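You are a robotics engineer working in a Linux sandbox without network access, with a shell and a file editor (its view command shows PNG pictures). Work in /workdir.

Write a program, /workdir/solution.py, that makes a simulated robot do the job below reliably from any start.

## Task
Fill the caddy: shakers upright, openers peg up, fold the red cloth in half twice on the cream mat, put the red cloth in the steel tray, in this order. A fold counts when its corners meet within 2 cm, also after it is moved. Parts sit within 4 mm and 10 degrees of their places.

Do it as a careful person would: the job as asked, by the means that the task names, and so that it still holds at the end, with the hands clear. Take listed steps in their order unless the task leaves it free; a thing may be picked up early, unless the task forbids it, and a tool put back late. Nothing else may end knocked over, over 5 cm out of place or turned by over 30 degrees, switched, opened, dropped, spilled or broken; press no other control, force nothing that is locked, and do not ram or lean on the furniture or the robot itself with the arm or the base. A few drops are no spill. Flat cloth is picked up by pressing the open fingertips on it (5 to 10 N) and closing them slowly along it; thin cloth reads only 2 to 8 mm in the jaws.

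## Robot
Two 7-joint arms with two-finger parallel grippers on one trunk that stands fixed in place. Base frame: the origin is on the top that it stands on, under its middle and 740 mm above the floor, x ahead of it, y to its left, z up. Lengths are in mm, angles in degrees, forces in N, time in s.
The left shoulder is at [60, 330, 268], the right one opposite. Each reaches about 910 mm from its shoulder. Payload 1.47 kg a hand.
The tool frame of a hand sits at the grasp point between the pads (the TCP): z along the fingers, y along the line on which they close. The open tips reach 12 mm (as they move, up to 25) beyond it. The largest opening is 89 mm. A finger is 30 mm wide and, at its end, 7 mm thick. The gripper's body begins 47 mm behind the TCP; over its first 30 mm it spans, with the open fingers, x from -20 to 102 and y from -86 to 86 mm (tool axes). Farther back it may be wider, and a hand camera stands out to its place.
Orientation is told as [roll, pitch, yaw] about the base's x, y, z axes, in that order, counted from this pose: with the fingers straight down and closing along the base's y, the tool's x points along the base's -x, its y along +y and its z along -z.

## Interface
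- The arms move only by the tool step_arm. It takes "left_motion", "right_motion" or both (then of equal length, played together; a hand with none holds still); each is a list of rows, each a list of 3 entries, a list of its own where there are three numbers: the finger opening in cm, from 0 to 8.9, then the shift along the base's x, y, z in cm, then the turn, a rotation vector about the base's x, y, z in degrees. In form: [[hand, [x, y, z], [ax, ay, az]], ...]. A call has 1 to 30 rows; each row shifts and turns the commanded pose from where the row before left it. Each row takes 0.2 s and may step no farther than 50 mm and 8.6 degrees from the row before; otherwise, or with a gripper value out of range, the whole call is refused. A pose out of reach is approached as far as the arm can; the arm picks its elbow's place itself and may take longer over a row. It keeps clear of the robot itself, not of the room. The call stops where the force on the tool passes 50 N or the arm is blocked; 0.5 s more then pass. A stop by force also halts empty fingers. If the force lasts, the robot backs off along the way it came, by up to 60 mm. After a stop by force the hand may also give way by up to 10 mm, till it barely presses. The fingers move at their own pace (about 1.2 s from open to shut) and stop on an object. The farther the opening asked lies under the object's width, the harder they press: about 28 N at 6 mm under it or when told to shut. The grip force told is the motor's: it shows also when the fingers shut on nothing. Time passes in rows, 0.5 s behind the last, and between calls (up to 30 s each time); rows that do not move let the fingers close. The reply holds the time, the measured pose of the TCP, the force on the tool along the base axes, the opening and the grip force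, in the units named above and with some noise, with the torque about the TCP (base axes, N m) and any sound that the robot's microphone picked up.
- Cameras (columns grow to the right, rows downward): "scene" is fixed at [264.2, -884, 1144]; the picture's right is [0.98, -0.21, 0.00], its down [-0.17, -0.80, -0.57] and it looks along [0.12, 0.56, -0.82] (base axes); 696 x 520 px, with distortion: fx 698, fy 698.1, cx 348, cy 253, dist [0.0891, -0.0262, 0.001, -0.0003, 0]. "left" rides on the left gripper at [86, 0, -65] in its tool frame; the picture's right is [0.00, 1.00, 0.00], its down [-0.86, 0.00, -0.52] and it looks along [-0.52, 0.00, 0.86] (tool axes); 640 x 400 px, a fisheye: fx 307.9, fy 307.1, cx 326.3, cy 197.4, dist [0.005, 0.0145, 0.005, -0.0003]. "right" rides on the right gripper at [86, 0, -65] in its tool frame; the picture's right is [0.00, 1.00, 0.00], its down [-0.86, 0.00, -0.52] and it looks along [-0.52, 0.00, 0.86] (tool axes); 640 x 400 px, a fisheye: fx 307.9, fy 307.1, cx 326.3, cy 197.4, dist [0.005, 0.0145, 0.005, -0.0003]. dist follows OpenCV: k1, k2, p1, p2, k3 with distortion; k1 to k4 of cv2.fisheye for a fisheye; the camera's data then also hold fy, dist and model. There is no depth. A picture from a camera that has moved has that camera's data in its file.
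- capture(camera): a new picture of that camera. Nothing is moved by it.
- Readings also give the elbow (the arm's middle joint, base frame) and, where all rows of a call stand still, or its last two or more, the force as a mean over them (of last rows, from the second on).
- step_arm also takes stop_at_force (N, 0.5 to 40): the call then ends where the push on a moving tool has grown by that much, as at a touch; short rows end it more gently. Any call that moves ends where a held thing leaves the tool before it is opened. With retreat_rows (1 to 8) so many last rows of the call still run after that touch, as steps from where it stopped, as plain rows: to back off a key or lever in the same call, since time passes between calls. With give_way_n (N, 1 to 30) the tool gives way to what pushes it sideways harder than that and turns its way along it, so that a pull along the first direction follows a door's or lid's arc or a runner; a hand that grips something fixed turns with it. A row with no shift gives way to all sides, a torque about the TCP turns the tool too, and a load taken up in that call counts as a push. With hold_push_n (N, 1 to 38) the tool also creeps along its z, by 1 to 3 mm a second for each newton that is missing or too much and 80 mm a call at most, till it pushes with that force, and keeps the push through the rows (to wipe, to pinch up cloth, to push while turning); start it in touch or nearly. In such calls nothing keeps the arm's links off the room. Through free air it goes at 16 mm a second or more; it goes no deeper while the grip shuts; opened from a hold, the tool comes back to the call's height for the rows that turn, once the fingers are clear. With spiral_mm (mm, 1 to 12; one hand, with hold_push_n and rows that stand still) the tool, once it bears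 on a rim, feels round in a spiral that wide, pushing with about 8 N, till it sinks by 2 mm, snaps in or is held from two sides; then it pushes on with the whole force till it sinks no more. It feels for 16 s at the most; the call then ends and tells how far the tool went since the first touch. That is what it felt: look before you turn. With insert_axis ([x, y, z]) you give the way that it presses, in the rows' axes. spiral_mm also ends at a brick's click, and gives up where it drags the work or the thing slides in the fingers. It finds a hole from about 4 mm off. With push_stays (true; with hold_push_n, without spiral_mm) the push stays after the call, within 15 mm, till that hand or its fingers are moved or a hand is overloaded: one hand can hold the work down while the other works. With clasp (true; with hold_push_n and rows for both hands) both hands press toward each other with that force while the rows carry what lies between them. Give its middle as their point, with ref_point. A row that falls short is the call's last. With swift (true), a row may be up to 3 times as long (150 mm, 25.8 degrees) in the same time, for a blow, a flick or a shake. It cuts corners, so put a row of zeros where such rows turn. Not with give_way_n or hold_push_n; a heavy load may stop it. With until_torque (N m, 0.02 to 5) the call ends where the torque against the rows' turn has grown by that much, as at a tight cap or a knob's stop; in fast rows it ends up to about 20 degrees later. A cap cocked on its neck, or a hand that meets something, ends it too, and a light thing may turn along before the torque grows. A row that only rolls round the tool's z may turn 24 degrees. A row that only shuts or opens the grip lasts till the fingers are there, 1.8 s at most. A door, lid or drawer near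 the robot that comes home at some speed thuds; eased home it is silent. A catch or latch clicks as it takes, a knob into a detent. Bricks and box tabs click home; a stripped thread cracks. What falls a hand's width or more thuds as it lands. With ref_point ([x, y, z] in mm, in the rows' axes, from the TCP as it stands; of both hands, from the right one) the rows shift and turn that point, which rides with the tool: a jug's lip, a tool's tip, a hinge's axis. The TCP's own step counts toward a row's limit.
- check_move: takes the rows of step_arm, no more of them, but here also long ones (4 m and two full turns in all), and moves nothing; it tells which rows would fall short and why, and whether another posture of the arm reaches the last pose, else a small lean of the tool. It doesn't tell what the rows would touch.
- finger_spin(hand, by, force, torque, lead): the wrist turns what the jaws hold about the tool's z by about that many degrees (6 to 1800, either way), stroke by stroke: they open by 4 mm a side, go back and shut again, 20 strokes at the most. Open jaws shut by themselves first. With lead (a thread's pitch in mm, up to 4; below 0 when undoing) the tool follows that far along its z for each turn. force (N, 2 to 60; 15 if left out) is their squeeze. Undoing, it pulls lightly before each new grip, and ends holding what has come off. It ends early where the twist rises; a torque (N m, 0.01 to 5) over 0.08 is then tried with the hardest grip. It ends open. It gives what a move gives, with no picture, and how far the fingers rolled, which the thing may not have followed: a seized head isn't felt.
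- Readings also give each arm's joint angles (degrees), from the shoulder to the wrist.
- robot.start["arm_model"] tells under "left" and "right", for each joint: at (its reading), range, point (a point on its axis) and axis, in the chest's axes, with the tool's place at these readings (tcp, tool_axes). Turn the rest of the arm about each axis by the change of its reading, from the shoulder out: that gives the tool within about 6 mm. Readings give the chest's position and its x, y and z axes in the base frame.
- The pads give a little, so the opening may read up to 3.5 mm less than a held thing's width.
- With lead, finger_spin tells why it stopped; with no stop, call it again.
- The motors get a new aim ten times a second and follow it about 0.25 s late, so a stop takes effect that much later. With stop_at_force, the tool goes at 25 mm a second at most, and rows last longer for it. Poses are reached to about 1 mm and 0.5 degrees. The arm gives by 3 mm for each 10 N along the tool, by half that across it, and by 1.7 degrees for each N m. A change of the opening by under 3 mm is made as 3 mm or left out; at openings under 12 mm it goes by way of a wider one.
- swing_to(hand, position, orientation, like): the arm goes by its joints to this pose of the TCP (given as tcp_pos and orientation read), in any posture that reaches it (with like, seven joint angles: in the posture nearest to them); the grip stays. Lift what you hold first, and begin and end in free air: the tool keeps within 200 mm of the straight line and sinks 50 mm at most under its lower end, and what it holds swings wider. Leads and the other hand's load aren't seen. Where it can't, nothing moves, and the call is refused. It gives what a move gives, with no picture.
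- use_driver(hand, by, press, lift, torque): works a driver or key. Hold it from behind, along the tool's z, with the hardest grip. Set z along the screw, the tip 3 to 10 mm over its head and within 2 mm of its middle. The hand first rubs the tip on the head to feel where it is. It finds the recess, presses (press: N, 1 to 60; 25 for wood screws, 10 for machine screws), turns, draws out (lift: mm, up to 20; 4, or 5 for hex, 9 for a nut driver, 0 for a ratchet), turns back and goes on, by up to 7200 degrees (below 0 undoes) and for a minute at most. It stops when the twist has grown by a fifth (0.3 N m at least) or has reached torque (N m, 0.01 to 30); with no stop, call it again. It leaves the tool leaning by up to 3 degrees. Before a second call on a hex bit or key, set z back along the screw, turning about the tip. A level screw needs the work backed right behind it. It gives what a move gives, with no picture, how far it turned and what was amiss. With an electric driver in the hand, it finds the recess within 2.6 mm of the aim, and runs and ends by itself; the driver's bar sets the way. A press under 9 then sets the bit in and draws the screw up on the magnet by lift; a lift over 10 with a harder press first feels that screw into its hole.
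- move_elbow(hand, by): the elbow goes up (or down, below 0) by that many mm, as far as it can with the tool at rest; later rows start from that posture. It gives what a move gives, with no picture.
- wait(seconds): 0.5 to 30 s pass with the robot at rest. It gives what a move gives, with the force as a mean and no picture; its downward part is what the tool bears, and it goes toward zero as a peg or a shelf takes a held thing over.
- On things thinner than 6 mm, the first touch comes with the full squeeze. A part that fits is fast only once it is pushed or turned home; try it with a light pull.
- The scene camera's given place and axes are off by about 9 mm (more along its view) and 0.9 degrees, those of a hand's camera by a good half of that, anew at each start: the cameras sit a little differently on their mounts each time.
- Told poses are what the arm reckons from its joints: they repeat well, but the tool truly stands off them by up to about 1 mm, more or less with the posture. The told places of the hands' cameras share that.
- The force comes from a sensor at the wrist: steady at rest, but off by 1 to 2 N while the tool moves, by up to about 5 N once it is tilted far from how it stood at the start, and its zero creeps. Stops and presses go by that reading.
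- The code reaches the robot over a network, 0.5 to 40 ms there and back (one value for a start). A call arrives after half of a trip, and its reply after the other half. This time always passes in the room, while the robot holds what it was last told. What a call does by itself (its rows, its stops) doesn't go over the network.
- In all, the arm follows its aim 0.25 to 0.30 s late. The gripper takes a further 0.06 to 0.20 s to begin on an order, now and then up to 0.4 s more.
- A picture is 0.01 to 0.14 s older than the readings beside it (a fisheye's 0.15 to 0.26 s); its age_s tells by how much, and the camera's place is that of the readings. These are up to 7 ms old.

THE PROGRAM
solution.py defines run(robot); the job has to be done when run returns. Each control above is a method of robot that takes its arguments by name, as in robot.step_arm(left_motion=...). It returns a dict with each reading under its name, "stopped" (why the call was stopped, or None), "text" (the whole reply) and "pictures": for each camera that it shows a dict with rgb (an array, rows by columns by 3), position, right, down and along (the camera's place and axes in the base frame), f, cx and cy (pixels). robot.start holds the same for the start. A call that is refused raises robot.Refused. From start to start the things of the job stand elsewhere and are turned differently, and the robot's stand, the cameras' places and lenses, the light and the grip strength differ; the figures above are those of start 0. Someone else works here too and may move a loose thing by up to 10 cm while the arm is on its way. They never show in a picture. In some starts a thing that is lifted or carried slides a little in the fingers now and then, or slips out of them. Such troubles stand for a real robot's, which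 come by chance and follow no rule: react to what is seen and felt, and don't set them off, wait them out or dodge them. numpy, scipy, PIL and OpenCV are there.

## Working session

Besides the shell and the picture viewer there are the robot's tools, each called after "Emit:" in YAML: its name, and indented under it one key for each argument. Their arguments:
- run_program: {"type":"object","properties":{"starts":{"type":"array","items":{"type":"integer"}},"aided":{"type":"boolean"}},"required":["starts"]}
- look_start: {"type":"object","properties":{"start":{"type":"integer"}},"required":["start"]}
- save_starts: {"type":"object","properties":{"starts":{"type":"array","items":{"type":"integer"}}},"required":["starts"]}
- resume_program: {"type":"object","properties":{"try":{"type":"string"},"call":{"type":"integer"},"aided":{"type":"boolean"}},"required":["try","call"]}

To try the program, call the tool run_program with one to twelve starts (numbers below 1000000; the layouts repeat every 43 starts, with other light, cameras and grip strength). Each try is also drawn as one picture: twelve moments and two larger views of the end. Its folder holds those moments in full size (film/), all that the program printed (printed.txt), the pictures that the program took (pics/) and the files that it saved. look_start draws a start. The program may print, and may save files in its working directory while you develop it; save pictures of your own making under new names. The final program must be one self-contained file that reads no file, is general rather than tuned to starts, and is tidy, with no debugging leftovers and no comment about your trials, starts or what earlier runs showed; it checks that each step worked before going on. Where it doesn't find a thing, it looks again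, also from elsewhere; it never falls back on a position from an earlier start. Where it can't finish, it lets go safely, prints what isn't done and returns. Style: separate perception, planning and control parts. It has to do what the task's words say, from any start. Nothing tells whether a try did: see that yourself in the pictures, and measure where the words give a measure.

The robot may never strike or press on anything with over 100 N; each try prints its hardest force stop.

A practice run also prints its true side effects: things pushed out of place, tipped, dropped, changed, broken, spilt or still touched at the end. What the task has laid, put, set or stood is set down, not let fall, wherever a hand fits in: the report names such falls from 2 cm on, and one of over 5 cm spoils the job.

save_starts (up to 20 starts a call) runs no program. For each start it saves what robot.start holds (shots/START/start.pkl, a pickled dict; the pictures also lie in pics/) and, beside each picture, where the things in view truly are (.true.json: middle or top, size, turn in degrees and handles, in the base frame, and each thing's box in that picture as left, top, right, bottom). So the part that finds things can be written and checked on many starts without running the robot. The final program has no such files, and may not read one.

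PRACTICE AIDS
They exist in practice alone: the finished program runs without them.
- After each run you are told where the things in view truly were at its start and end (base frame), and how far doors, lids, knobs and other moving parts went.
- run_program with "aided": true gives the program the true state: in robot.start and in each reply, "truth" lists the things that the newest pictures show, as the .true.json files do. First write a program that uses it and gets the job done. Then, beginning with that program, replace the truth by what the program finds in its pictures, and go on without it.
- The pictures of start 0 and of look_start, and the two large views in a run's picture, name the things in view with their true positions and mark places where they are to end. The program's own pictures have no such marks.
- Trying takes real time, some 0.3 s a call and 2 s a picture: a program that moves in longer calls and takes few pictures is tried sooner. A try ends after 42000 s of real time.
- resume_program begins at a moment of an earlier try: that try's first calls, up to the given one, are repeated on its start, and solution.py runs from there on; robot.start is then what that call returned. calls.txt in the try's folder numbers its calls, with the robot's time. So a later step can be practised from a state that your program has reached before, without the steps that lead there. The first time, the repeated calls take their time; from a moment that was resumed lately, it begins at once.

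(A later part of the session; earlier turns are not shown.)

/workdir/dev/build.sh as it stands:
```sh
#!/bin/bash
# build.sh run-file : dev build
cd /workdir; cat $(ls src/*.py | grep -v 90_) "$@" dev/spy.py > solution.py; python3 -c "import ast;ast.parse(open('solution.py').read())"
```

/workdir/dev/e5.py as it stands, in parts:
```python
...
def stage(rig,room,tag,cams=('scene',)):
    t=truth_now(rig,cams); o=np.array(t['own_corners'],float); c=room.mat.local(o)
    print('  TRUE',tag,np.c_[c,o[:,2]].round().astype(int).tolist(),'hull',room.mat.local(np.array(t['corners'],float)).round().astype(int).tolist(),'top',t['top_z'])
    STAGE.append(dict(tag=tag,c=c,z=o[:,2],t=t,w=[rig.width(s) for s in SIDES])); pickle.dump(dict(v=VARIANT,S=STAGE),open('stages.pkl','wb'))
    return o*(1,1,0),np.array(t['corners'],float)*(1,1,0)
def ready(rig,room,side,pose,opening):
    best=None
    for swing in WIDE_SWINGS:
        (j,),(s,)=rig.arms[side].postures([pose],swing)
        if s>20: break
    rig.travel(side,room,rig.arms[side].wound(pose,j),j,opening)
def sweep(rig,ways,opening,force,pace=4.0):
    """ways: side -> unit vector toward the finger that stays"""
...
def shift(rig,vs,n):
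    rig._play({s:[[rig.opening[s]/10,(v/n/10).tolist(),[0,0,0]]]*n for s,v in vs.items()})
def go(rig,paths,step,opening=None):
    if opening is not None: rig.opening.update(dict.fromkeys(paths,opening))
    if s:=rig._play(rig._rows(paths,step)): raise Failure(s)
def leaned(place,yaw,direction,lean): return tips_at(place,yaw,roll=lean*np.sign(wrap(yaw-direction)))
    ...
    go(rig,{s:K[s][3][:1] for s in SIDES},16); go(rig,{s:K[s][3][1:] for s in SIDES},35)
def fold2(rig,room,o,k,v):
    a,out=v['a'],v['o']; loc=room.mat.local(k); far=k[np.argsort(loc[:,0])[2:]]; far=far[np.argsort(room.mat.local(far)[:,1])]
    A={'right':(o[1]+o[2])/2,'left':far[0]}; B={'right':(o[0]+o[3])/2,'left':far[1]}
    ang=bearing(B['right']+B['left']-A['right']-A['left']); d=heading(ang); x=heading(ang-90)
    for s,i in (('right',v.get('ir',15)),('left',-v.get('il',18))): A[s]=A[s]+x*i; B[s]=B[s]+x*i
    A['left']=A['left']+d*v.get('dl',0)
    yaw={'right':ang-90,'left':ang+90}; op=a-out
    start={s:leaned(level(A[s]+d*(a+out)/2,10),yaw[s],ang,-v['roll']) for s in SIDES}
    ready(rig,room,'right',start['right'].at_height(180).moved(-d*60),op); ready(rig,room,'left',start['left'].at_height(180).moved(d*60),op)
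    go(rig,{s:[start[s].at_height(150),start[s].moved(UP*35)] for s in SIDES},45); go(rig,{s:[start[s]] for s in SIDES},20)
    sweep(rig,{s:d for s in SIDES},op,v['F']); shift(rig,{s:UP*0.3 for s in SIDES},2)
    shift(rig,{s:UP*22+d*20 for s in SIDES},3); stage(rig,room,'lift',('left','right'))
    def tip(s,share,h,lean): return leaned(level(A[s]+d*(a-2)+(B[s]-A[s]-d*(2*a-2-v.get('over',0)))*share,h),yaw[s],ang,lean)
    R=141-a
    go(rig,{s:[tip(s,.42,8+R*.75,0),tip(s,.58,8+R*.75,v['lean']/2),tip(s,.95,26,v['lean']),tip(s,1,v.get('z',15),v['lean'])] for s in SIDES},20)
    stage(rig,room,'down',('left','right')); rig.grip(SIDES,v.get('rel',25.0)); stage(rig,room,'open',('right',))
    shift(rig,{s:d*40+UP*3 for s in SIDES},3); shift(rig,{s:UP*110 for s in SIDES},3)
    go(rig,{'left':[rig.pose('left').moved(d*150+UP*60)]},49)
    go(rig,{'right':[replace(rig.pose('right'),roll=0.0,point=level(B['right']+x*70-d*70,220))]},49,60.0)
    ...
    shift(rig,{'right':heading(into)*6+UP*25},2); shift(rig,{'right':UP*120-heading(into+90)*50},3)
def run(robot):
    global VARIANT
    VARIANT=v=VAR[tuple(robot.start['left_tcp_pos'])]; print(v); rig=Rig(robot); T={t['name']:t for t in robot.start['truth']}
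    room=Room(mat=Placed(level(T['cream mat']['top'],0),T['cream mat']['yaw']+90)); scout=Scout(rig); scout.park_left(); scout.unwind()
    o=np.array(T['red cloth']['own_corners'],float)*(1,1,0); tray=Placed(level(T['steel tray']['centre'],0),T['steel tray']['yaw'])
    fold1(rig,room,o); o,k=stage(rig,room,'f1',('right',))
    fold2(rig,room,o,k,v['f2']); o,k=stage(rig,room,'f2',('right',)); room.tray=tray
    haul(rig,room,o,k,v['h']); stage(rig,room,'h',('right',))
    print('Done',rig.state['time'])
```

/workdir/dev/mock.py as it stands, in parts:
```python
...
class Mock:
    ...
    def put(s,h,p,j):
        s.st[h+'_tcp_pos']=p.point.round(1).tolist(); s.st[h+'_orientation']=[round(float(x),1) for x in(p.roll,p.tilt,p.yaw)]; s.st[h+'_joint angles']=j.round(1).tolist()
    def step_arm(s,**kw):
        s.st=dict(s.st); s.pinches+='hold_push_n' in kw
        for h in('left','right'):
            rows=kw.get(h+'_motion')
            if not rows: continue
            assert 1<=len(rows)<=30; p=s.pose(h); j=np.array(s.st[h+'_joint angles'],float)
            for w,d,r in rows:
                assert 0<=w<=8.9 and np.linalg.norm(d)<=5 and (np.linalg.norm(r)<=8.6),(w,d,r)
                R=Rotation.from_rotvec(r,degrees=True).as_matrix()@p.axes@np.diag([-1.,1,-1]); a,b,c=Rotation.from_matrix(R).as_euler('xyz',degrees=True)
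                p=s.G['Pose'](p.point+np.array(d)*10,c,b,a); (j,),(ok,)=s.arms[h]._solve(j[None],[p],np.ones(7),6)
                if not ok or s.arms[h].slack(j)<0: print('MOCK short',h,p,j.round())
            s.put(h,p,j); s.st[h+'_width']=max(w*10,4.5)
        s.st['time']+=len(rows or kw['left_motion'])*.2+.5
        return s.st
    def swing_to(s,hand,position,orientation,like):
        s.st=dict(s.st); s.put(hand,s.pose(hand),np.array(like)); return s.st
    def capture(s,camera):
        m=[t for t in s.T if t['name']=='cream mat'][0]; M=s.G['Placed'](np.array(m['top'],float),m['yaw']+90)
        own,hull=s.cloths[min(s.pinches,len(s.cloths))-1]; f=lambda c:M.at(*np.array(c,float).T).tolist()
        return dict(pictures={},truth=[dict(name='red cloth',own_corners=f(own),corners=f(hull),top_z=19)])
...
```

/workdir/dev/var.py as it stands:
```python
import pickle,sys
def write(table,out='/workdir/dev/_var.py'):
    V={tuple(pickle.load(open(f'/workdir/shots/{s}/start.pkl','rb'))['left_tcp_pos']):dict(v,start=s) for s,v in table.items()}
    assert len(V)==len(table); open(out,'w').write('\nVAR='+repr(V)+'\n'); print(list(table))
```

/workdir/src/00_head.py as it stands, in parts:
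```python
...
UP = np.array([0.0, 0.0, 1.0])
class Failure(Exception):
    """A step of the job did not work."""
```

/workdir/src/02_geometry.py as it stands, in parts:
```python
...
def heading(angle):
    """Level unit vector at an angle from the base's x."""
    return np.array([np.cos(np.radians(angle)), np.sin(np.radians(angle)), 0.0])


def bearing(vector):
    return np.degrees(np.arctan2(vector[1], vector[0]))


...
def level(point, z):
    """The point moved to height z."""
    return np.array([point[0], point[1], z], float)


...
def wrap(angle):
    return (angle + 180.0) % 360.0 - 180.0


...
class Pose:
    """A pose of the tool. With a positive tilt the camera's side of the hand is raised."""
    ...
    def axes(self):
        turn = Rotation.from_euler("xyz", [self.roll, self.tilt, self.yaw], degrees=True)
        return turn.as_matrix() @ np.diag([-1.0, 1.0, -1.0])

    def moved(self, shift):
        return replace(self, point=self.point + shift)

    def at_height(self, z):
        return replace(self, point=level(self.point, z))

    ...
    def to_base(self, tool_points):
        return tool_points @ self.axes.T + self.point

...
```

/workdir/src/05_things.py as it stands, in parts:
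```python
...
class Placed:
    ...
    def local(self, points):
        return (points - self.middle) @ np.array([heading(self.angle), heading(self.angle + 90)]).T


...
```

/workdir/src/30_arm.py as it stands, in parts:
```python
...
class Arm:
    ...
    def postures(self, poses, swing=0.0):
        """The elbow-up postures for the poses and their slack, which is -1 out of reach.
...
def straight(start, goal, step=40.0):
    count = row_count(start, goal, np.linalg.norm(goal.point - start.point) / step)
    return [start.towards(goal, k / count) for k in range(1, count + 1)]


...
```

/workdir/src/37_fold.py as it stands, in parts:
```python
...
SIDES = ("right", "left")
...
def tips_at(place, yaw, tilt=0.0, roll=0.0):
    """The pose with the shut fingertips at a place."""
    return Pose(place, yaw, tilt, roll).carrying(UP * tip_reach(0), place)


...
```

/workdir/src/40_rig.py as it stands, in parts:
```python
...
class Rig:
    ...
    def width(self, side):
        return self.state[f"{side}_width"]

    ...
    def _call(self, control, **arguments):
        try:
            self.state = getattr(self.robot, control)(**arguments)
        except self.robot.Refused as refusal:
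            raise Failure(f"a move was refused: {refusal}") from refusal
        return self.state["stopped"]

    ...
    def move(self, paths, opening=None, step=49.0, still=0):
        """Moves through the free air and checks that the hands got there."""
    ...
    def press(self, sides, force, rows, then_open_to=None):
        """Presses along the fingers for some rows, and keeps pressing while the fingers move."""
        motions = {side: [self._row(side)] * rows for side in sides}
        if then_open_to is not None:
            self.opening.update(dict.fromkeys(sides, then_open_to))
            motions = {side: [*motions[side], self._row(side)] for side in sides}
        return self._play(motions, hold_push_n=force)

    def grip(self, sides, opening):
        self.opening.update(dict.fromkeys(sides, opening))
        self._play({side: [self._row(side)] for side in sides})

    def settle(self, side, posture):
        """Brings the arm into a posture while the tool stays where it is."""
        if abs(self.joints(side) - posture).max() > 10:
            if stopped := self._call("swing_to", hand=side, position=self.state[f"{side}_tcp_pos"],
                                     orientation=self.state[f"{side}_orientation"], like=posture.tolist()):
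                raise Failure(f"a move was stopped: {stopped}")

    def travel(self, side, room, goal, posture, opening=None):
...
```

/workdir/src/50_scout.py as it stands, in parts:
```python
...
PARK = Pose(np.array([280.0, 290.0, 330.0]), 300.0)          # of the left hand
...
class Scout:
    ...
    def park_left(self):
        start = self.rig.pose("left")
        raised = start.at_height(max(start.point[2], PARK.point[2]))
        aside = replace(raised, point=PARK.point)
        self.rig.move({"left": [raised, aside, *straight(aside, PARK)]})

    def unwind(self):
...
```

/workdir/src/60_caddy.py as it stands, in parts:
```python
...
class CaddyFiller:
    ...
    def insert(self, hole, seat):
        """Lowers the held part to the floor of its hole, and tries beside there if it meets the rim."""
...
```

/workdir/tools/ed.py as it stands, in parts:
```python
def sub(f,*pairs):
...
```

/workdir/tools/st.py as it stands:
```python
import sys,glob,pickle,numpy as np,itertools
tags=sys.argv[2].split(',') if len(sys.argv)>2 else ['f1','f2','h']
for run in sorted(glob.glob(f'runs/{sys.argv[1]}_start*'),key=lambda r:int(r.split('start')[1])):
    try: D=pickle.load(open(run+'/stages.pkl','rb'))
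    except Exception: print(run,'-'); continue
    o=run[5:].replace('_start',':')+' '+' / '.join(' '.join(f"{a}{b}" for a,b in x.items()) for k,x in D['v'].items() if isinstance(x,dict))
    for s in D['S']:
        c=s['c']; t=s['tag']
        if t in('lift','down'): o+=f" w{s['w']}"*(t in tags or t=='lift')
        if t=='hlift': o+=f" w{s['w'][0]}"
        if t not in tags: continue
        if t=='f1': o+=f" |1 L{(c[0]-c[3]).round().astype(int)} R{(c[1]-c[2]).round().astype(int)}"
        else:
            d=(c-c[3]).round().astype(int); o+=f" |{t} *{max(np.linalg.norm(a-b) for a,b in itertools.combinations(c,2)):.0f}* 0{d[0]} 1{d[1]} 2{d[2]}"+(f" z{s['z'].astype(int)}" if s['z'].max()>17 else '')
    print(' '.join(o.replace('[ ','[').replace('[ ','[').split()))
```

View /workdir/view/m.png

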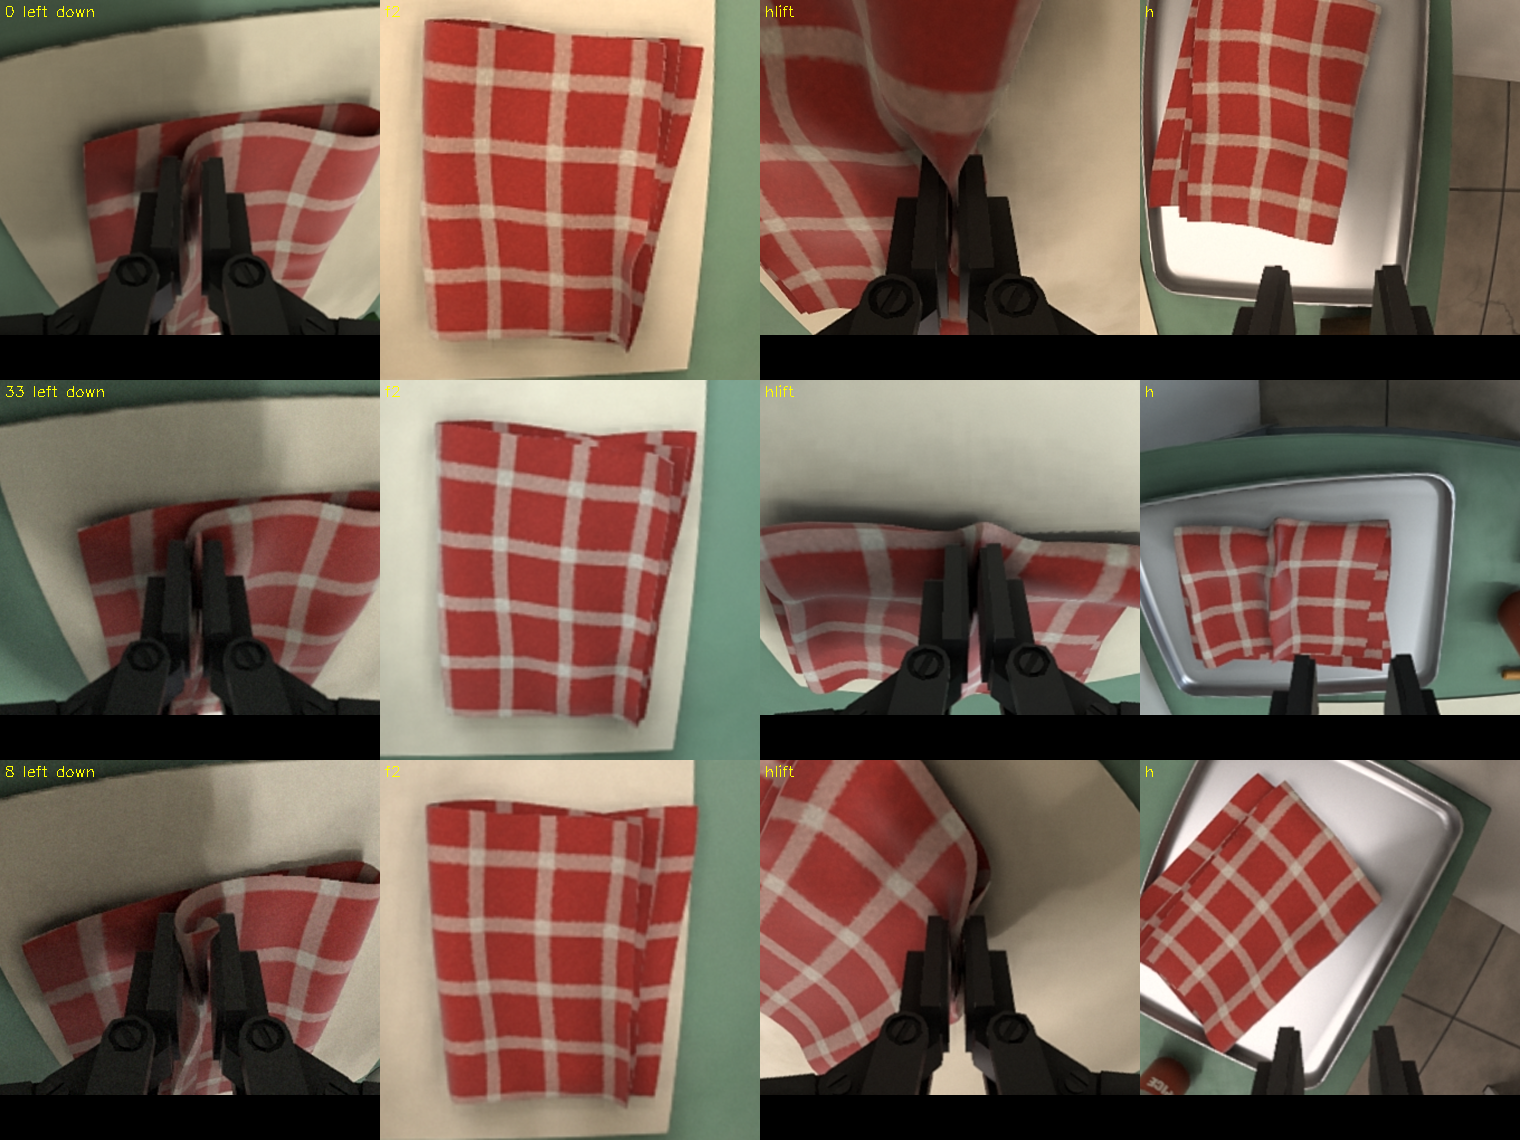

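```bash
cd /workdir; python3 - <<'EOF'
import sys; sys.path.insert(0,'tools'); sys.path.insert(0,'dev')
from ed import sub
sub('src/40_rig.py','''    def settle(self, side, posture):
        """Brings the arm into a posture while the tool stays where it is."""
        if abs(self.joints(side) - posture).max() > 10:
            if stopped := self._call("swing_to", hand=side, position=self.state[f"{side}_tcp_pos"],
                                     orientation=self.state[f"{side}_orientation"], like=posture.tolist()):
                raise Failure(f"a move was stopped: {stopped}")
''','''    def swing(self, side, pose, posture):
        if stopped := self._call("swing_to", hand=side, position=pose.point.tolist(), like=posture.tolist(),
                                 orientation=[float(wrap(angle)) for angle in (pose.roll, pose.tilt, pose.yaw)]):
            raise Failure(f"a move was stopped: {stopped}")

    def settle(self, side, posture):
        """Brings the arm into a posture while the tool stays where it is; in stages, if that is far."""
        pose, joints = self.pose(side), self.joints(side)
        if abs(joints - posture).max() > 10:
            for swing in np.linspace(joints[2], posture[2], 2 + int(abs(joints - posture)[:3].max() / 60))[1:-1]:
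                (between,), (slack,) = self.arms[side].postures([pose], swing)
                if slack > 3:
                    self.swing(side, pose, between)
            self.swing(side, pose, posture)
''')
sub('src/50_scout.py','''        start = self.rig.pose("left")
        raised = start.at_height(max(start.point[2], PARK.point[2]))
        aside = replace(raised, point=PARK.point)
        self.rig.move({"left": [raised, aside, *straight(aside, PARK)]})
''','''        start = self.rig.pose("left")
        raised = start.at_height(max(start.point[2], PARK.point[2]))
        self.rig.move({"left": [raised, replace(raised, point=PARK.point, yaw=raised.yaw + 60)]})
        self.rig.swing("left", PARK, self.rig.arms["left"].postures([PARK])[0][0])
''')
s=open('dev/e5.py').read()
a=s.index('def fold2'); b=s.index('def run(')
s=s[:a]+'''def ends(room,o,k):
    far=k[np.argsort(room.mat.local(k)[:,0])[2:]]; far=far[np.argsort(room.mat.local(far)[:,1])]
    return {'right':(o[1]+o[2])/2,'left':far[0]},{'right':(o[0]+o[3])/2,'left':far[1]}
def fold2(rig,room,o,k,v):
    a={'right':v.get('a',36),'left':v.get('al',36)}; op=44.0; A,B=ends(room,o,k); lean=v.get('lean',10); tilt=v.get('tilt',0)
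    ang=bearing(B['right']+B['left']-A['right']-A['left']); d=heading(ang); x=heading(ang-90); ins={'right':x*v.get('ir',15),'left':-x*v.get('il',18)}
    yaw={'right':ang-90,'left':ang+90}
    def at(s,place,h,lean): return tips_at(level(place+ins[s],h),yaw[s],-tilt,lean*np.sign(wrap(yaw[s]-ang)))
    start={s:at(s,A[s]+d*(a[s]-op/2),10,-4) for s in SIDES}
    ready(rig,room,'right',start['right'].at_height(180).moved(-d*60),op); ready(rig,room,'left',start['left'].at_height(180).moved(d*60),op)
    go(rig,{s:[start[s].at_height(150),start[s].moved(UP*35)] for s in SIDES},45); go(rig,{s:[start[s]] for s in SIDES},20)
    sweep(rig,{s:d for s in SIDES},op,v.get('F',6)); shift(rig,{s:UP*0.3 for s in SIDES},2)
    shift(rig,{s:UP*22+d*20 for s in SIDES},3); stage(rig,room,'lift',('right',))
    def tip(s,share,h,lean): return at(s,A[s]+d*(a[s]-2)+(B[s]-A[s]-d*(2*a[s]-2-v.get('over',6)))*share,h,lean)
    go(rig,{s:[tip(s,.42,86,0),tip(s,.58,86,lean/2),tip(s,.92,32,lean)] for s in SIDES},22)
    o,k=stage(rig,room,'near',('left','right')); B['right']=(o[0]+o[3])/2; B['left']=k[np.argmax(room.mat.local(k).sum(axis=1))]
    z=v.get('z',15)
    go(rig,{s:[tip(s,1,z,lean)] for s in SIDES},12); rig.grip(SIDES,v.get('rel',25.0)); stage(rig,room,'open',('left',))
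    go(rig,{s:[tip(s,1,z,-5 if v.get('press') else lean).moved(d*v.get('brush',40))] for s in SIDES},12)
    if v.get('press'): stage(rig,room,'brushed',('left',)); rig.press(SIDES,v['press'],6); stage(rig,room,'pressed',('left',))
    shift(rig,{s:UP*110 for s in SIDES},3)
    go(rig,{'left':[rig.pose('left').moved(d*150+UP*60)]},49)
    go(rig,{'right':[Pose(level(B['right']+x*70-d*70,220),yaw['right'])]},49,60.0)
def haul(rig,room,o,k,v):
    loc=room.mat.local(k); near=k[np.argsort(loc[:,1])[:2]]; near=near[np.argsort(room.mat.local(near)[:,0])]
    tipc=near[1]; ang=bearing(o.mean(axis=0)-tipc); d=heading(ang); a=v['a']; into=room.tray.angle-36.4+v.get('turn',-8)
    if v['at']=='corner': op=a+8; yaw=ang+90; pinch=tipc+d*(a-2); start=leaned(level(tipc+d*(a-8)/2,17),yaw,ang,-v.get('roll',4)); way=d
    else: op=v['op']; yaw=ang; pinch=tipc+d*a; start=tips_at(level(pinch,22),yaw); way=d*0
    goal=room.tray.middle+heading(into)*(122-a)
    ready(rig,room,'right',start.at_height(180),op)
    go(rig,{'right':[start.moved(UP*35)]},45); go(rig,{'right':[start]},20)
    sweep(rig,{'right':way},op,v.get('F',6),5.0); shift(rig,{'right':UP*0.3},2); shift(rig,{'right':UP*15},2); stage(rig,room,'hlift',('right',))
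    handles=np.array([pinch,pinch+heading(room.mat.angle-95)*130,goal-heading(into)*150,goal]); u=np.linspace(0,1,13)[:,None]
    curve=np.hstack([(1-u)**3,3*u*(1-u)**2,3*u**2*(1-u),u**3])@handles
    yaws=yaw+wrap(into-ang-180)*u[1:,0]-25*np.sin(np.pi*u[1:,0])
    path=[tips_at(level(p,v.get('z',35)),y) for p,y in zip(curve[1:],yaws)]; path.append(path[-1].at_height(42))
    def outward(p,t):
        R=Rotation.from_rotvec(heading(bearing(p.point-rig.arms['right'].shoulder)-90)*t,degrees=True).as_matrix()@p.axes@np.diag([-1.,1,-1])
        r,ti,y=Rotation.from_matrix(R).as_euler('xyz',degrees=True); return tips_at(p.to_base(UP*25),y,ti,r)
    path=[outward(p,t) for p,t in zip(path,np.r_[np.linspace(0,1,12)**2,1]*12)]
    go(rig,{'right':path},28); stage(rig,room,'hdown',('right',)); rig.grip(['right'],25.0)
    shift(rig,{'right':heading(into)*6+UP*25},2); shift(rig,{'right':UP*150-heading(into)*100},4)
'''+s[b:]
s=s.replace("w=[rig.width(s) for s in SIDES]","w=[rig.width(s) for s in SIDES],tips=[room.mat.local(rig.pose(s).to_base(UP*25)) for s in SIDES],hull=room.mat.local(np.array(t['corners'],float)),tray=room.tray and room.tray.local(o)")
open('dev/e5.py','w').write(s)
from var import write
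f2=[dict(press=5),dict(il=45,tilt=6),dict(il=45,tilt=6,press=5),dict(il=8,press=5),dict(al=31),dict(z=12,rel=16,brush=45),dict(lean=35),dict(il=32,tilt=2,press=5,F=4),dict(a=32,al=32,F=4),dict(ir=8,il=8,lean=0),dict(ir=22,il=55,tilt=10,F=4),dict(a=33,al=28,press=5,F=8)]
h=[dict(at='corner',a=50),dict(at='corner',a=40),dict(at='corner',a=60),dict(at='cross',a=30,op=70),dict(at='corner',a=50,roll=0,F=4),dict(at='cross',a=22,op=60)]*2
write({s:dict(f2=a,h=b) for s,a,b in zip([0,1,3,8,11,15,16,30,31,32,33,37],f2,h)})
EOF
sed -i "s/        if t in('lift','down'): .*/        if t=='lift': o+=f\" w{s['w']}\"/" tools/st.py
python3 - <<'EOF'
s=open('/workdir/dev/mock.py').read()
s=s.replace("s.put(hand,s.pose(hand),np.array(like))","s.put(hand,s.G['Pose'](np.array(position),*orientation[::-1]),np.array(like))")
s=s.replace("s.pinches+='hold_push_n' in kw","s.pinches+='hold_push_n' in kw and len(kw['right_motion'])!=6")
s=s.replace("own,hull=s.cloths[min(s.pinches,len(s.cloths))-1]","own,hull=s.cloths[0 if s.pinches<2 or (s.pinches==2 and s.st['right_width']<10) else 1]")
open('/workdir/dev/mock.py','w').write(s)
EOF
dev/build.sh dev/_var.py dev/e5.py; python3 dev/mock.py 0 1 3 8 11 15 16 33 | grep -v '^$'; cut -c1-220 /tmp/mock/out.txt | sed 's/F\[[^]]*\]//g' | grep -v capture | sed -n '2,4p;22,50p'
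```

```text
Done 80.80000000000001
0 []
Done 78.60000000000001
1 []
Done 81.00000000000001
3 []
Done 83.00000000000001
8 []
Done 82.70000000000002
11 ['MOCK short left Pose(point=array([280., 290., 330.]), yaw=np.float64(1.8636062586700294e-17), tilt=np.float64(-0.09999999999998106), roll=np.float64(0']
Done 80.20000000000002
15 []
Done 82.60000000000002
16 []
Done 82.70000000000003
33 []
#1 [6.5] step_arm30  l p[280.0, 290.0, 330.0] o[0.0, 0.0, 165.8]  w88.79999999999998 g0.1 j[-39, -60, 26, 138, 22, 99, -36] (0s)
#2 [10.4] step_arm17  l p[280.0, 290.0, 330.0] o[0.0, 0.0, -60.0]  w88.79999999999998 g0.1 j[-82, -84, 32, 134, 39, 122, 65] (0s)
#3 [12.9] step_arm10  r p[402.4, -350.4, 261.5] o[0.3, 0.1, 80.0]  w88.79999999999998 g0.1 j[-36, -30, 28, 136, 14, 72, 84] (0s)
#21 [42.5] step_arm15  l p[571.1, -38.7, 180.0] o[-4.0, 0.0, 179.9]  w44.0 g0.1 j[26, 37, 16, 73, -13, 74, 43] (0s)
#22 [42.5] swing_to {'hand': 'left', 'position': [571.1, -38.7, 180.0], 'orientation': [-4.0, 0.0, 179.9], 'like': [36.95, 36.42, 0.0, 73.41, -3.36, 72.6, 37.91]} l p[571.1, -38.7, 180.0] o[-4.0, 0.0, 179.9] F[0.0, 0.0, 
#23 [43.8] step_arm4  l p[571.0, -98.7, 69.9] o[-4.0, 0.0, 179.9]  w44.0 g0.1 j[41, 52, 1, 66, -4, 65, 43] | r p[412.0, -98.8, 69.9] o[4.0, 0.0, -0.1]  w44.0 g0.1 j[55, 6, -22, 140, 11, 32
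#24 [44.7] step_arm2  l p[571.0, -98.7, 34.9] o[-4.0, 0.0, 179.9]  w44.0 g0.1 j[41, 55, 1, 66, -4, 62, 43] | r p[412.0, -98.8, 34.9] o[4.0, 0.0, -0.1]  w44.0 g0.1 j[54, 12, -20, 141, 17, 2
#25 [48.2] step_arm15 {'hold_push_n': 4} l p[571.0, -79.2, 35.0] o[-4.0, 0.0, 179.9]  w4.5 g0.1 j[39, 51, 0, 72, -4, 59, 42] | r p[412.0, -79.3, 35.0] o[4.0, 0.0, -0.1]  w4.5 g0.1 j[55, 14
#26 [49.1] step_arm2  l p[571.0, -79.2, 35.3] o[-4.0, 0.0, 179.9]  w4.5 g0.1 j[39, 51, 0, 72, -4, 59, 42] | r p[412.0, -79.3, 35.3] o[4.0, 0.0, -0.1]  w4.5 g0.1 j[55, 13, -19, 138, 17, 27,
#27 [50.2] step_arm3  l p[571.0, -59.2, 57.3] o[-4.0, 0.0, 179.9]  w4.5 g0.1 j[38, 47, 0, 77, -4, 59, 40] | r p[412.0, -59.3, 57.3] o[4.0, 0.0, -0.1]  w4.5 g0.1 j[57, 12, -20, 136, 14, 31,
  TRUE lift [[-35, 141, 4], [-33, -141, 4], [-31, -141, 4], [-27, 141, 4]] hull [[-35, 141], [-33, -141], [160, -141], [160, 141]] top 19
#30 [53.5] step_arm14  l p[570.9, 139.4, 39.6] o[10.0, 0.0, 179.9]  w4.5 g0.1 j[14, 28, 4, 114, 13, 36, 7] | r p[412.9, 139.3, 39.6] o[-10.0, 0.0, -0.1]  w4.5 g0.1 j[67, 43, -16, 88, 6, 59
  TRUE down [[-35, 141, 4], [-33, -141, 4], [-31, -141, 4], [-27, 141, 4]] hull [[-35, 141], [-33, -141], [160, -141], [160, 141]] top 19
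#33 [54.2] step_arm1  l p[570.9, 139.4, 39.6] o[10.0, 0.0, 179.9]  w25.0 g0.1 j[14, 28, 4, 114, 13, 36, 7] | r p[412.9, 139.3, 39.6] o[-10.0, 0.0, -0.1]  w25.0 g0.1 j[67, 43, -16, 88, 6, 5
  TRUE open [[-35, 141, 4], [-33, 141, 4], [-31, 141, 4], [-27, 141, 4]] hull [[-35, 141], [-33, 0], [160, 0], [160, 141]] top 19
#35 [55.3] step_arm3  l p[571.0, 179.4, 42.6] o[10.0, 0.0, 179.9]  w25.0 g0.1 j[10, 26, 4, 116, 14, 36, 3] | r p[413.0, 179.3, 42.6] o[-10.0, 0.0, -0.1]  w25.0 g0.1 j[67, 49, -15, 76, 6, 6
#36 [56.4] step_arm3  l p[571.0, 179.4, 152.6] o[10.0, 0.0, 179.9]  w25.0 g0.1 j[10, 15, 3, 112, 12, 52, 6] | r p[413.0, 179.3, 152.6] o[-10.0, 0.0, -0.1]  w25.0 g0.1 j[67, 42, -16, 69, 5,
#37 [57.7] step_arm4  l p[571.3, 329.4, 212.6] o[10.0, 0.0, 179.9]  w25.0 g0.1 j[-1, 9, -4, 109, 12, 63, -10] (0s)
#38 [58.8] step_arm3  r p[482.9, 100.8, 220.0] o[0.0, 0.0, -0.1]  w60.0 g0.1 j[59, 28, -17, 82, 8, 71, -139] (0s)
  TRUE f2 [[-35, 141, 4], [-33, 141, 4], [-31, 141, 4], [-27, 141, 4]] hull [[-35, 141], [-33, 0], [160, 0], [160, 141]] top 19
#40 [65.3] step_arm30  r p[491.5, 52.3, 185.9] o[0.0, 0.0, 129.7]  w50.0 g0.1 j[86, 35, -57, 93, 31, 69, 72] (0s)
#41 [67.2] step_arm7  r p[492.5, 44.0, 180.0] o[0.0, 0.0, 90.0]  w50.0 g0.1 j[90, 39, -64, 95, 37, 71, 108] (0s)
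#42 [67.2] swing_to {'hand': 'right', 'position': [492.5, 44.0, 180.0], 'orientation': [0.0, 0.0, 90.0], 'like': [40.85, 21.74, 0.0, 96.55, 0.0, 61.72, 130.85]} r p[492.5, 44.0, 180.0] o[0.0, 0.0, 90.0]  
#43 [68.3] step_arm3  r p[492.5, 44.0, 82.0] o[0.0, 0.0, 90.0]  w50.0 g0.1 j[41, 29, 0, 103, 0, 48, 131] (0s)
#44 [69.2] step_arm2  r p[492.5, 44.0, 47.0] o[0.0, 0.0, 90.0]  w50.0 g0.1 j[41, 33, 0, 104, 0, 44, 131] (0s)
#45 [73.1] step_arm17 {'hold_push_n': 7} r p[492.5, 44.0, 47.1] o[0.0, 0.0, 90.0]  w4.5 g0.1 j[41, 33, 0, 104, 0, 44, 131] (0s)
#46 [74.0] step_arm2  r p[492.5, 44.0, 47.4] o[0.0, 0.0, 90.0]  w4.5 g0.1 j[41, 33, 0, 103, 0, 44, 131] (0s)
#47 [74.9] step_arm2  r p[492.5, 44.0, 62.4] o[0.0, 0.0, 90.0]  w4.5 g0.1 j[41, 31, 0, 103, 0, 46, 131] (0s)
  TRUE hlift [[-35, 141, 4], [-33, 141, 4], [-31, 141, 4], [-27, 141, 4]] hull [[-35, 141], [-33, 0], [160, 0], [160, 141]] top 19
#49 [80.0] step_arm23  r p[630.0, -323.0, 42.0] o[0.0, 0.0, 90.0]  w4.5 g0.1 j[6, 33, -6, 104, 5, 43, 87] (0s)
  TRUE hdown [[-35, 141, 4], [-33, 141, 4], [-31, 141, 4], [-27, 141, 4]] hull [[-35, 141], [-33, 0], [160, 0], [160, 141]] top 19
#51 [80.7] step_arm1  r p[630.0, -323.0, 42.0] o[0.0, 0.0, 90.0]  w25.0 g0.1 j[6, 33, -6, 104, 5, 43, 87] (0s)Traceback (most recent call last):
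  File "<stdin>", line 3, in <module>
  File "/workdir/tools/ed.py", line 3, in sub
    s=open(f).read()
      ~~~~^^^
FileNotFoundError: [Errno 2] No such file or directory: '/workdir/src/src/40_rig.py'
```

```bash
cd /workdir; cat > tools/ed.py <<'EOF'
import os
def sub(f,old,new):
    f=next(p for p in (f'/workdir/src/{f}',f'/workdir/src/{f}.py',f'/workdir/{f}',f) if os.path.isfile(p))
    s=open(f).read(); assert s.count(old)==1,(f,s.count(old),old[:60]); open(f,'w').write(s.replace(old,new))
EOF
python3 - <<'EOF'
import sys; sys.path.insert(0,'tools'); sys.path.insert(0,'dev')
from ed import sub
sub('src/40_rig.py','''    def settle(self, side, posture):
        """Brings the arm into a posture while the tool stays where it is."""
        if abs(self.joints(side) - posture).max() > 10:
            if stopped := self._call("swing_to", hand=side, position=self.state[f"{side}_tcp_pos"],
                                     orientation=self.state[f"{side}_orientation"], like=posture.tolist()):
                raise Failure(f"a move was stopped: {stopped}")
''','''    def swing(self, side, pose, posture):
        if stopped := self._call("swing_to", hand=side, position=pose.point.tolist(), like=posture.tolist(),
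                                 orientation=[float(wrap(angle)) for angle in (pose.roll, pose.tilt, pose.yaw)]):
            raise Failure(f"a move was stopped: {stopped}")

    def settle(self, side, posture):
        """Brings the arm into a posture while the tool stays where it is; in stages, if that is far."""
        pose, joints = self.pose(side), self.joints(side)
        if abs(joints - posture).max() > 10:
            for swing in np.linspace(joints[2], posture[2], 2 + int(abs(joints - posture)[:3].max() / 60))[1:-1]:
                (between,), (slack,) = self.arms[side].postures([pose], swing)
                if slack > 3:
                    self.swing(side, pose, between)
            self.swing(side, pose, posture)
''')
sub('src/50_scout.py','''        start = self.rig.pose("left")
        raised = start.at_height(max(start.point[2], PARK.point[2]))
        aside = replace(raised, point=PARK.point)
        self.rig.move({"left": [raised, aside, *straight(aside, PARK)]})
''','''        start = self.rig.pose("left")
        raised = start.at_height(max(start.point[2], PARK.point[2]))
        self.rig.move({"left": [raised, replace(raised, point=PARK.point, yaw=raised.yaw + 60)]})
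        self.rig.swing("left", PARK, self.rig.arms["left"].postures([PARK])[0][0])
''')
s=open('dev/e5.py').read()
a=s.index('def fold2'); b=s.index('def run(')
s=s[:a]+'''def ends(room,o,k):
    far=k[np.argsort(room.mat.local(k)[:,0])[2:]]; far=far[np.argsort(room.mat.local(far)[:,1])]
    return {'right':(o[1]+o[2])/2,'left':far[0]},{'right':(o[0]+o[3])/2,'left':far[1]}
def fold2(rig,room,o,k,v):
    a={'right':v.get('a',36),'left':v.get('al',36)}; op=44.0; A,B=ends(room,o,k); lean=v.get('lean',10); tilt=v.get('tilt',0)
    ang=bearing(B['right']+B['left']-A['right']-A['left']); d=heading(ang); x=heading(ang-90); ins={'right':x*v.get('ir',15),'left':-x*v.get('il',18)}
    yaw={'right':ang-90,'left':ang+90}
    def at(s,place,h,lean): return tips_at(level(place+ins[s],h),yaw[s],-tilt,lean*np.sign(wrap(yaw[s]-ang)))
    start={s:at(s,A[s]+d*(a[s]-op/2),10,-4) for s in SIDES}
    ready(rig,room,'right',start['right'].at_height(180).moved(-d*60),op); ready(rig,room,'left',start['left'].at_height(180).moved(d*60),op)
    go(rig,{s:[start[s].at_height(150),start[s].moved(UP*35)] for s in SIDES},45); go(rig,{s:[start[s]] for s in SIDES},20)
    sweep(rig,{s:d for s in SIDES},op,v.get('F',6)); shift(rig,{s:UP*0.3 for s in SIDES},2)
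    shift(rig,{s:UP*22+d*20 for s in SIDES},3); stage(rig,room,'lift',('right',))
    def tip(s,share,h,lean): return at(s,A[s]+d*(a[s]-2)+(B[s]-A[s]-d*(2*a[s]-2-v.get('over',6)))*share,h,lean)
    go(rig,{s:[tip(s,.42,86,0),tip(s,.58,86,lean/2),tip(s,.92,32,lean)] for s in SIDES},22)
    o,k=stage(rig,room,'near',('left','right')); B['right']=(o[0]+o[3])/2; B['left']=k[np.argmax(room.mat.local(k).sum(axis=1))]
    z=v.get('z',15)
    go(rig,{s:[tip(s,1,z,lean)] for s in SIDES},12); rig.grip(SIDES,v.get('rel',25.0)); stage(rig,room,'open',('left',))
    go(rig,{s:[tip(s,1,z,-5 if v.get('press') else lean).moved(d*v.get('brush',40))] for s in SIDES},12)
    if v.get('press'): stage(rig,room,'brushed',('left',)); rig.press(SIDES,v['press'],6); stage(rig,room,'pressed',('left',))
    shift(rig,{s:UP*110 for s in SIDES},3)
    go(rig,{'left':[rig.pose('left').moved(d*150+UP*60)]},49)
    go(rig,{'right':[Pose(level(B['right']+x*70-d*70,220),yaw['right'])]},49,60.0)
def haul(rig,room,o,k,v):
    loc=room.mat.local(k); near=k[np.argsort(loc[:,1])[:2]]; near=near[np.argsort(room.mat.local(near)[:,0])]
    tipc=near[1]; ang=bearing(o.mean(axis=0)-tipc); d=heading(ang); a=v['a']; into=room.tray.angle-36.4+v.get('turn',-8)
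    if v['at']=='corner': op=a+8; yaw=ang+90; pinch=tipc+d*(a-2); start=leaned(level(tipc+d*(a-8)/2,17),yaw,ang,-v.get('roll',4)); way=d
    else: op=v['op']; yaw=ang; pinch=tipc+d*a; start=tips_at(level(pinch,22),yaw); way=d*0
    goal=room.tray.middle+heading(into)*(122-a)
    ready(rig,room,'right',start.at_height(180),op)
    go(rig,{'right':[start.moved(UP*35)]},45); go(rig,{'right':[start]},20)
    sweep(rig,{'right':way},op,v.get('F',6),5.0); shift(rig,{'right':UP*0.3},2); shift(rig,{'right':UP*15},2); stage(rig,room,'hlift',('right',))
    handles=np.array([pinch,pinch+heading(room.mat.angle-95)*130,goal-heading(into)*150,goal]); u=np.linspace(0,1,13)[:,None]
    curve=np.hstack([(1-u)**3,3*u*(1-u)**2,3*u**2*(1-u),u**3])@handles
    yaws=yaw+wrap(into-ang-180)*u[1:,0]-25*np.sin(np.pi*u[1:,0])
    path=[tips_at(level(p,v.get('z',35)),y) for p,y in zip(curve[1:],yaws)]; path.append(path[-1].at_height(42))
    def outward(p,t):
        R=Rotation.from_rotvec(heading(bearing(p.point-rig.arms['right'].shoulder)-90)*t,degrees=True).as_matrix()@p.axes@np.diag([-1.,1,-1])
        r,ti,y=Rotation.from_matrix(R).as_euler('xyz',degrees=True); return tips_at(p.to_base(UP*25),y,ti,r)
    path=[outward(p,t) for p,t in zip(path,np.r_[np.linspace(0,1,12)**2,1]*12)]
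    go(rig,{'right':path},28); stage(rig,room,'hdown',('right',)); rig.grip(['right'],25.0)
    shift(rig,{'right':heading(into)*6+UP*25},2); shift(rig,{'right':UP*150-heading(into)*100},4)
'''+s[b:]
s=s.replace("w=[rig.width(s) for s in SIDES]","w=[rig.width(s) for s in SIDES],tips=[room.mat.local(rig.pose(s).to_base(UP*25)) for s in SIDES],hull=room.mat.local(np.array(t['corners'],float)),tray=room.tray and room.tray.local(o)")
open('dev/e5.py','w').write(s)
from var import write
f2=[dict(press=5),dict(il=45,tilt=6),dict(il=45,tilt=6,press=5),dict(il=8,press=5),dict(al=31),dict(z=12,rel=16,brush=45),dict(lean=35),dict(il=32,tilt=2,press=5,F=4),dict(a=32,al=32,F=4),dict(ir=8,il=8,lean=0),dict(ir=22,il=55,tilt=10,F=4),dict(a=33,al=28,press=5,F=8)]
h=[dict(at='corner',a=50),dict(at='corner',a=40),dict(at='corner',a=60),dict(at='cross',a=30,op=70),dict(at='corner',a=50,roll=0,F=4),dict(at='cross',a=22,op=60)]*2
write({s:dict(f2=a,h=b) for s,a,b in zip([0,1,3,8,11,15,16,30,31,32,33,37],f2,h)})
EOF
dev/build.sh dev/_var.py dev/e5.py; python3 dev/mock.py 0 3 8 11 15 16 33 1 | grep -v '^$'; cut -c1-250 /tmp/mock/out.txt | sed 's/F\[[^]]*\]//g; s/ w[0-9.]* g[0-9.]*//g' | grep -v -e capture -e TRUE | sed -n '2,3p;22,24p;34,44p'
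```

```text
[0, 1, 3, 8, 11, 15, 16, 30, 31, 32, 33, 37]
Done 74.50000000000003
0 []
Done 74.70000000000002
3 []
Done 80.60000000000002
8 []
Done 72.4
11 []
Done 75.30000000000003
15 []
Done 76.40000000000002
16 ['MOCK short right Pose(point=array([412.97220946, 155.31283982,  35.47880111]), yaw=np.float64(-0.10158815509373212), tilt=np.float64(0.0), roll=np.flo', 'MOCK short right Pose(point=array([413. , 155.3,  35.5]), yaw=np.float64(-0.10000000000000014), tilt=np.float64(0.0), roll=np.float64(-35.0)) [  65.  ', 'MOCK short right Pose(point=array([413.01078283, 165.30319424,  35.49470028]), yaw=np.float64(-0.10039703877346971), tilt=np.float64(0.0), roll=np.flo']
Done 71.80000000000001
33 []
Done 71.80000000000001
1 []
#1 [2.3] step_arm9  l p[280.0, 290.0, 330.0] o[0.0, 0.0, 60.0]  j[8, -51, 1, 140, 1, 91, -111] (0s)
#2 [2.3] swing_to {'hand': 'left', 'position': [280.0, 290.0, 330.0], 'like': [10.25, -50.73, 0.0, 139.89, 0.0, 90.85, 130.25], 'orientation': [0.0, 0.0, -60.0]} l p[280.0, 290.0, 330.0] o[0.0, 0.0, -60.0]  j[1
#22 [35.9] step_arm4  l p[546.6, -98.7, 69.8] o[-4.0, -6.0, 179.9]  j[41, 52, 1, 65, 0, 71, 41] | r p[409.4, -98.8, 69.8] o[4.0, -6.0, -0.1]  j[57, 4, -23, 146, 3, 24, -149] (0s)
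#23 [36.8] step_arm2  l p[546.6, -98.7, 34.8] o[-4.0, -6.0, 179.9]  j[41, 54, 1, 66, 0, 67, 41] | r p[409.4, -98.8, 34.8] o[4.0, -6.0, -0.1]  j[56, 10, -21, 146, 11, 18, -155] (0s)
#24 [40.3] step_arm15 {'hold_push_n': 6} l p[546.6, -79.2, 34.9] o[-4.0, -6.0, 179.9]  j[39, 51, 1, 72, 0, 64, 39] | r p[409.4, -79.3, 34.9] o[4.0, -6.0, -0.1]  j[58, 12, -20, 144, 11, 19, -152] (0s
#39 [56.3] step_arm20  r p[577.5, 38.5, 180.0] o[-4.0, 0.0, -126.4]  j[57, 42, -36, 72, 28, 76, -33] (0s)
#40 [56.3] swing_to {'hand': 'right', 'position': [577.5, 38.5, 180.0], 'like': [34.15, 36.57, 0.0, 73.39, 3.99, 71.42, -20.81], 'orientation': [-4.0, 0.0, -126.4]} r p[577.5, 38.5, 180.0] o[-4.0, 0.0, -126.4]  j[34, 37, 0,
#41 [57.4] step_arm3  r p[577.5, 38.5, 76.9] o[-4.0, 0.0, -126.4]  j[34, 42, 0, 81, 4, 58, -22] (0s)
#42 [58.3] step_arm2  r p[577.5, 38.5, 41.9] o[-4.0, 0.0, -126.4]  j[34, 46, 0, 82, 4, 54, -22] (0s)
#43 [61.6] step_arm14 {'hold_push_n': 6} r p[560.2, 51.2, 42.0] o[-4.0, -0.0, -126.4]  j[36, 44, 0, 84, 4, 53, -20] (0s)
#44 [62.5] step_arm2  r p[560.2, 51.2, 42.3] o[-4.0, -0.0, -126.4]  j[36, 44, 0, 84, 4, 53, -20] (0s)
#45 [63.4] step_arm2  r p[560.2, 51.2, 57.3] o[-4.0, -0.0, -126.4]  j[36, 43, 0, 84, 4, 55, -20] (0s)
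#47 [68.9] step_arm25  r p[682.4, -314.5, 41.5] o[8.4, 8.6, -133.8]  j[8, 36, -7, 103, 8, 29, -49] (0s)
#49 [69.6] step_arm1  r p[682.4, -314.5, 41.5] o[8.4, 8.6, -133.8]  j[8, 36, -7, 103, 8, 29, -49] (0s)
#50 [70.5] step_arm2  r p[686.7, -318.7, 66.5] o[8.4, 8.6, -133.8]  j[8, 34, -7, 102, 8, 33, -50] (0s)
#51 [71.8] step_arm4  r p[615.3, -248.7, 216.5] o[8.4, 8.6, -133.8]  j[18, 10, -10, 111, 0, 48, -37] (0s)
```

```bash
cd /workdir; sed -i "s/'lean': 35/'lean': 28/" dev/_var.py; dev/build.sh dev/_var.py dev/e5.py; python3 dev/mock.py 16 | cut -c1-200
```

```text
Done 76.50000000000001

16 ['MOCK short right Pose(point=array([413.02888758, 182.7076194 ,  37.08026737]), yaw=np.float64(-0.1011911163203198), tilt=np.float64(1.2722218725854067', 'MOCK short right Pose(point=array([413.03
```

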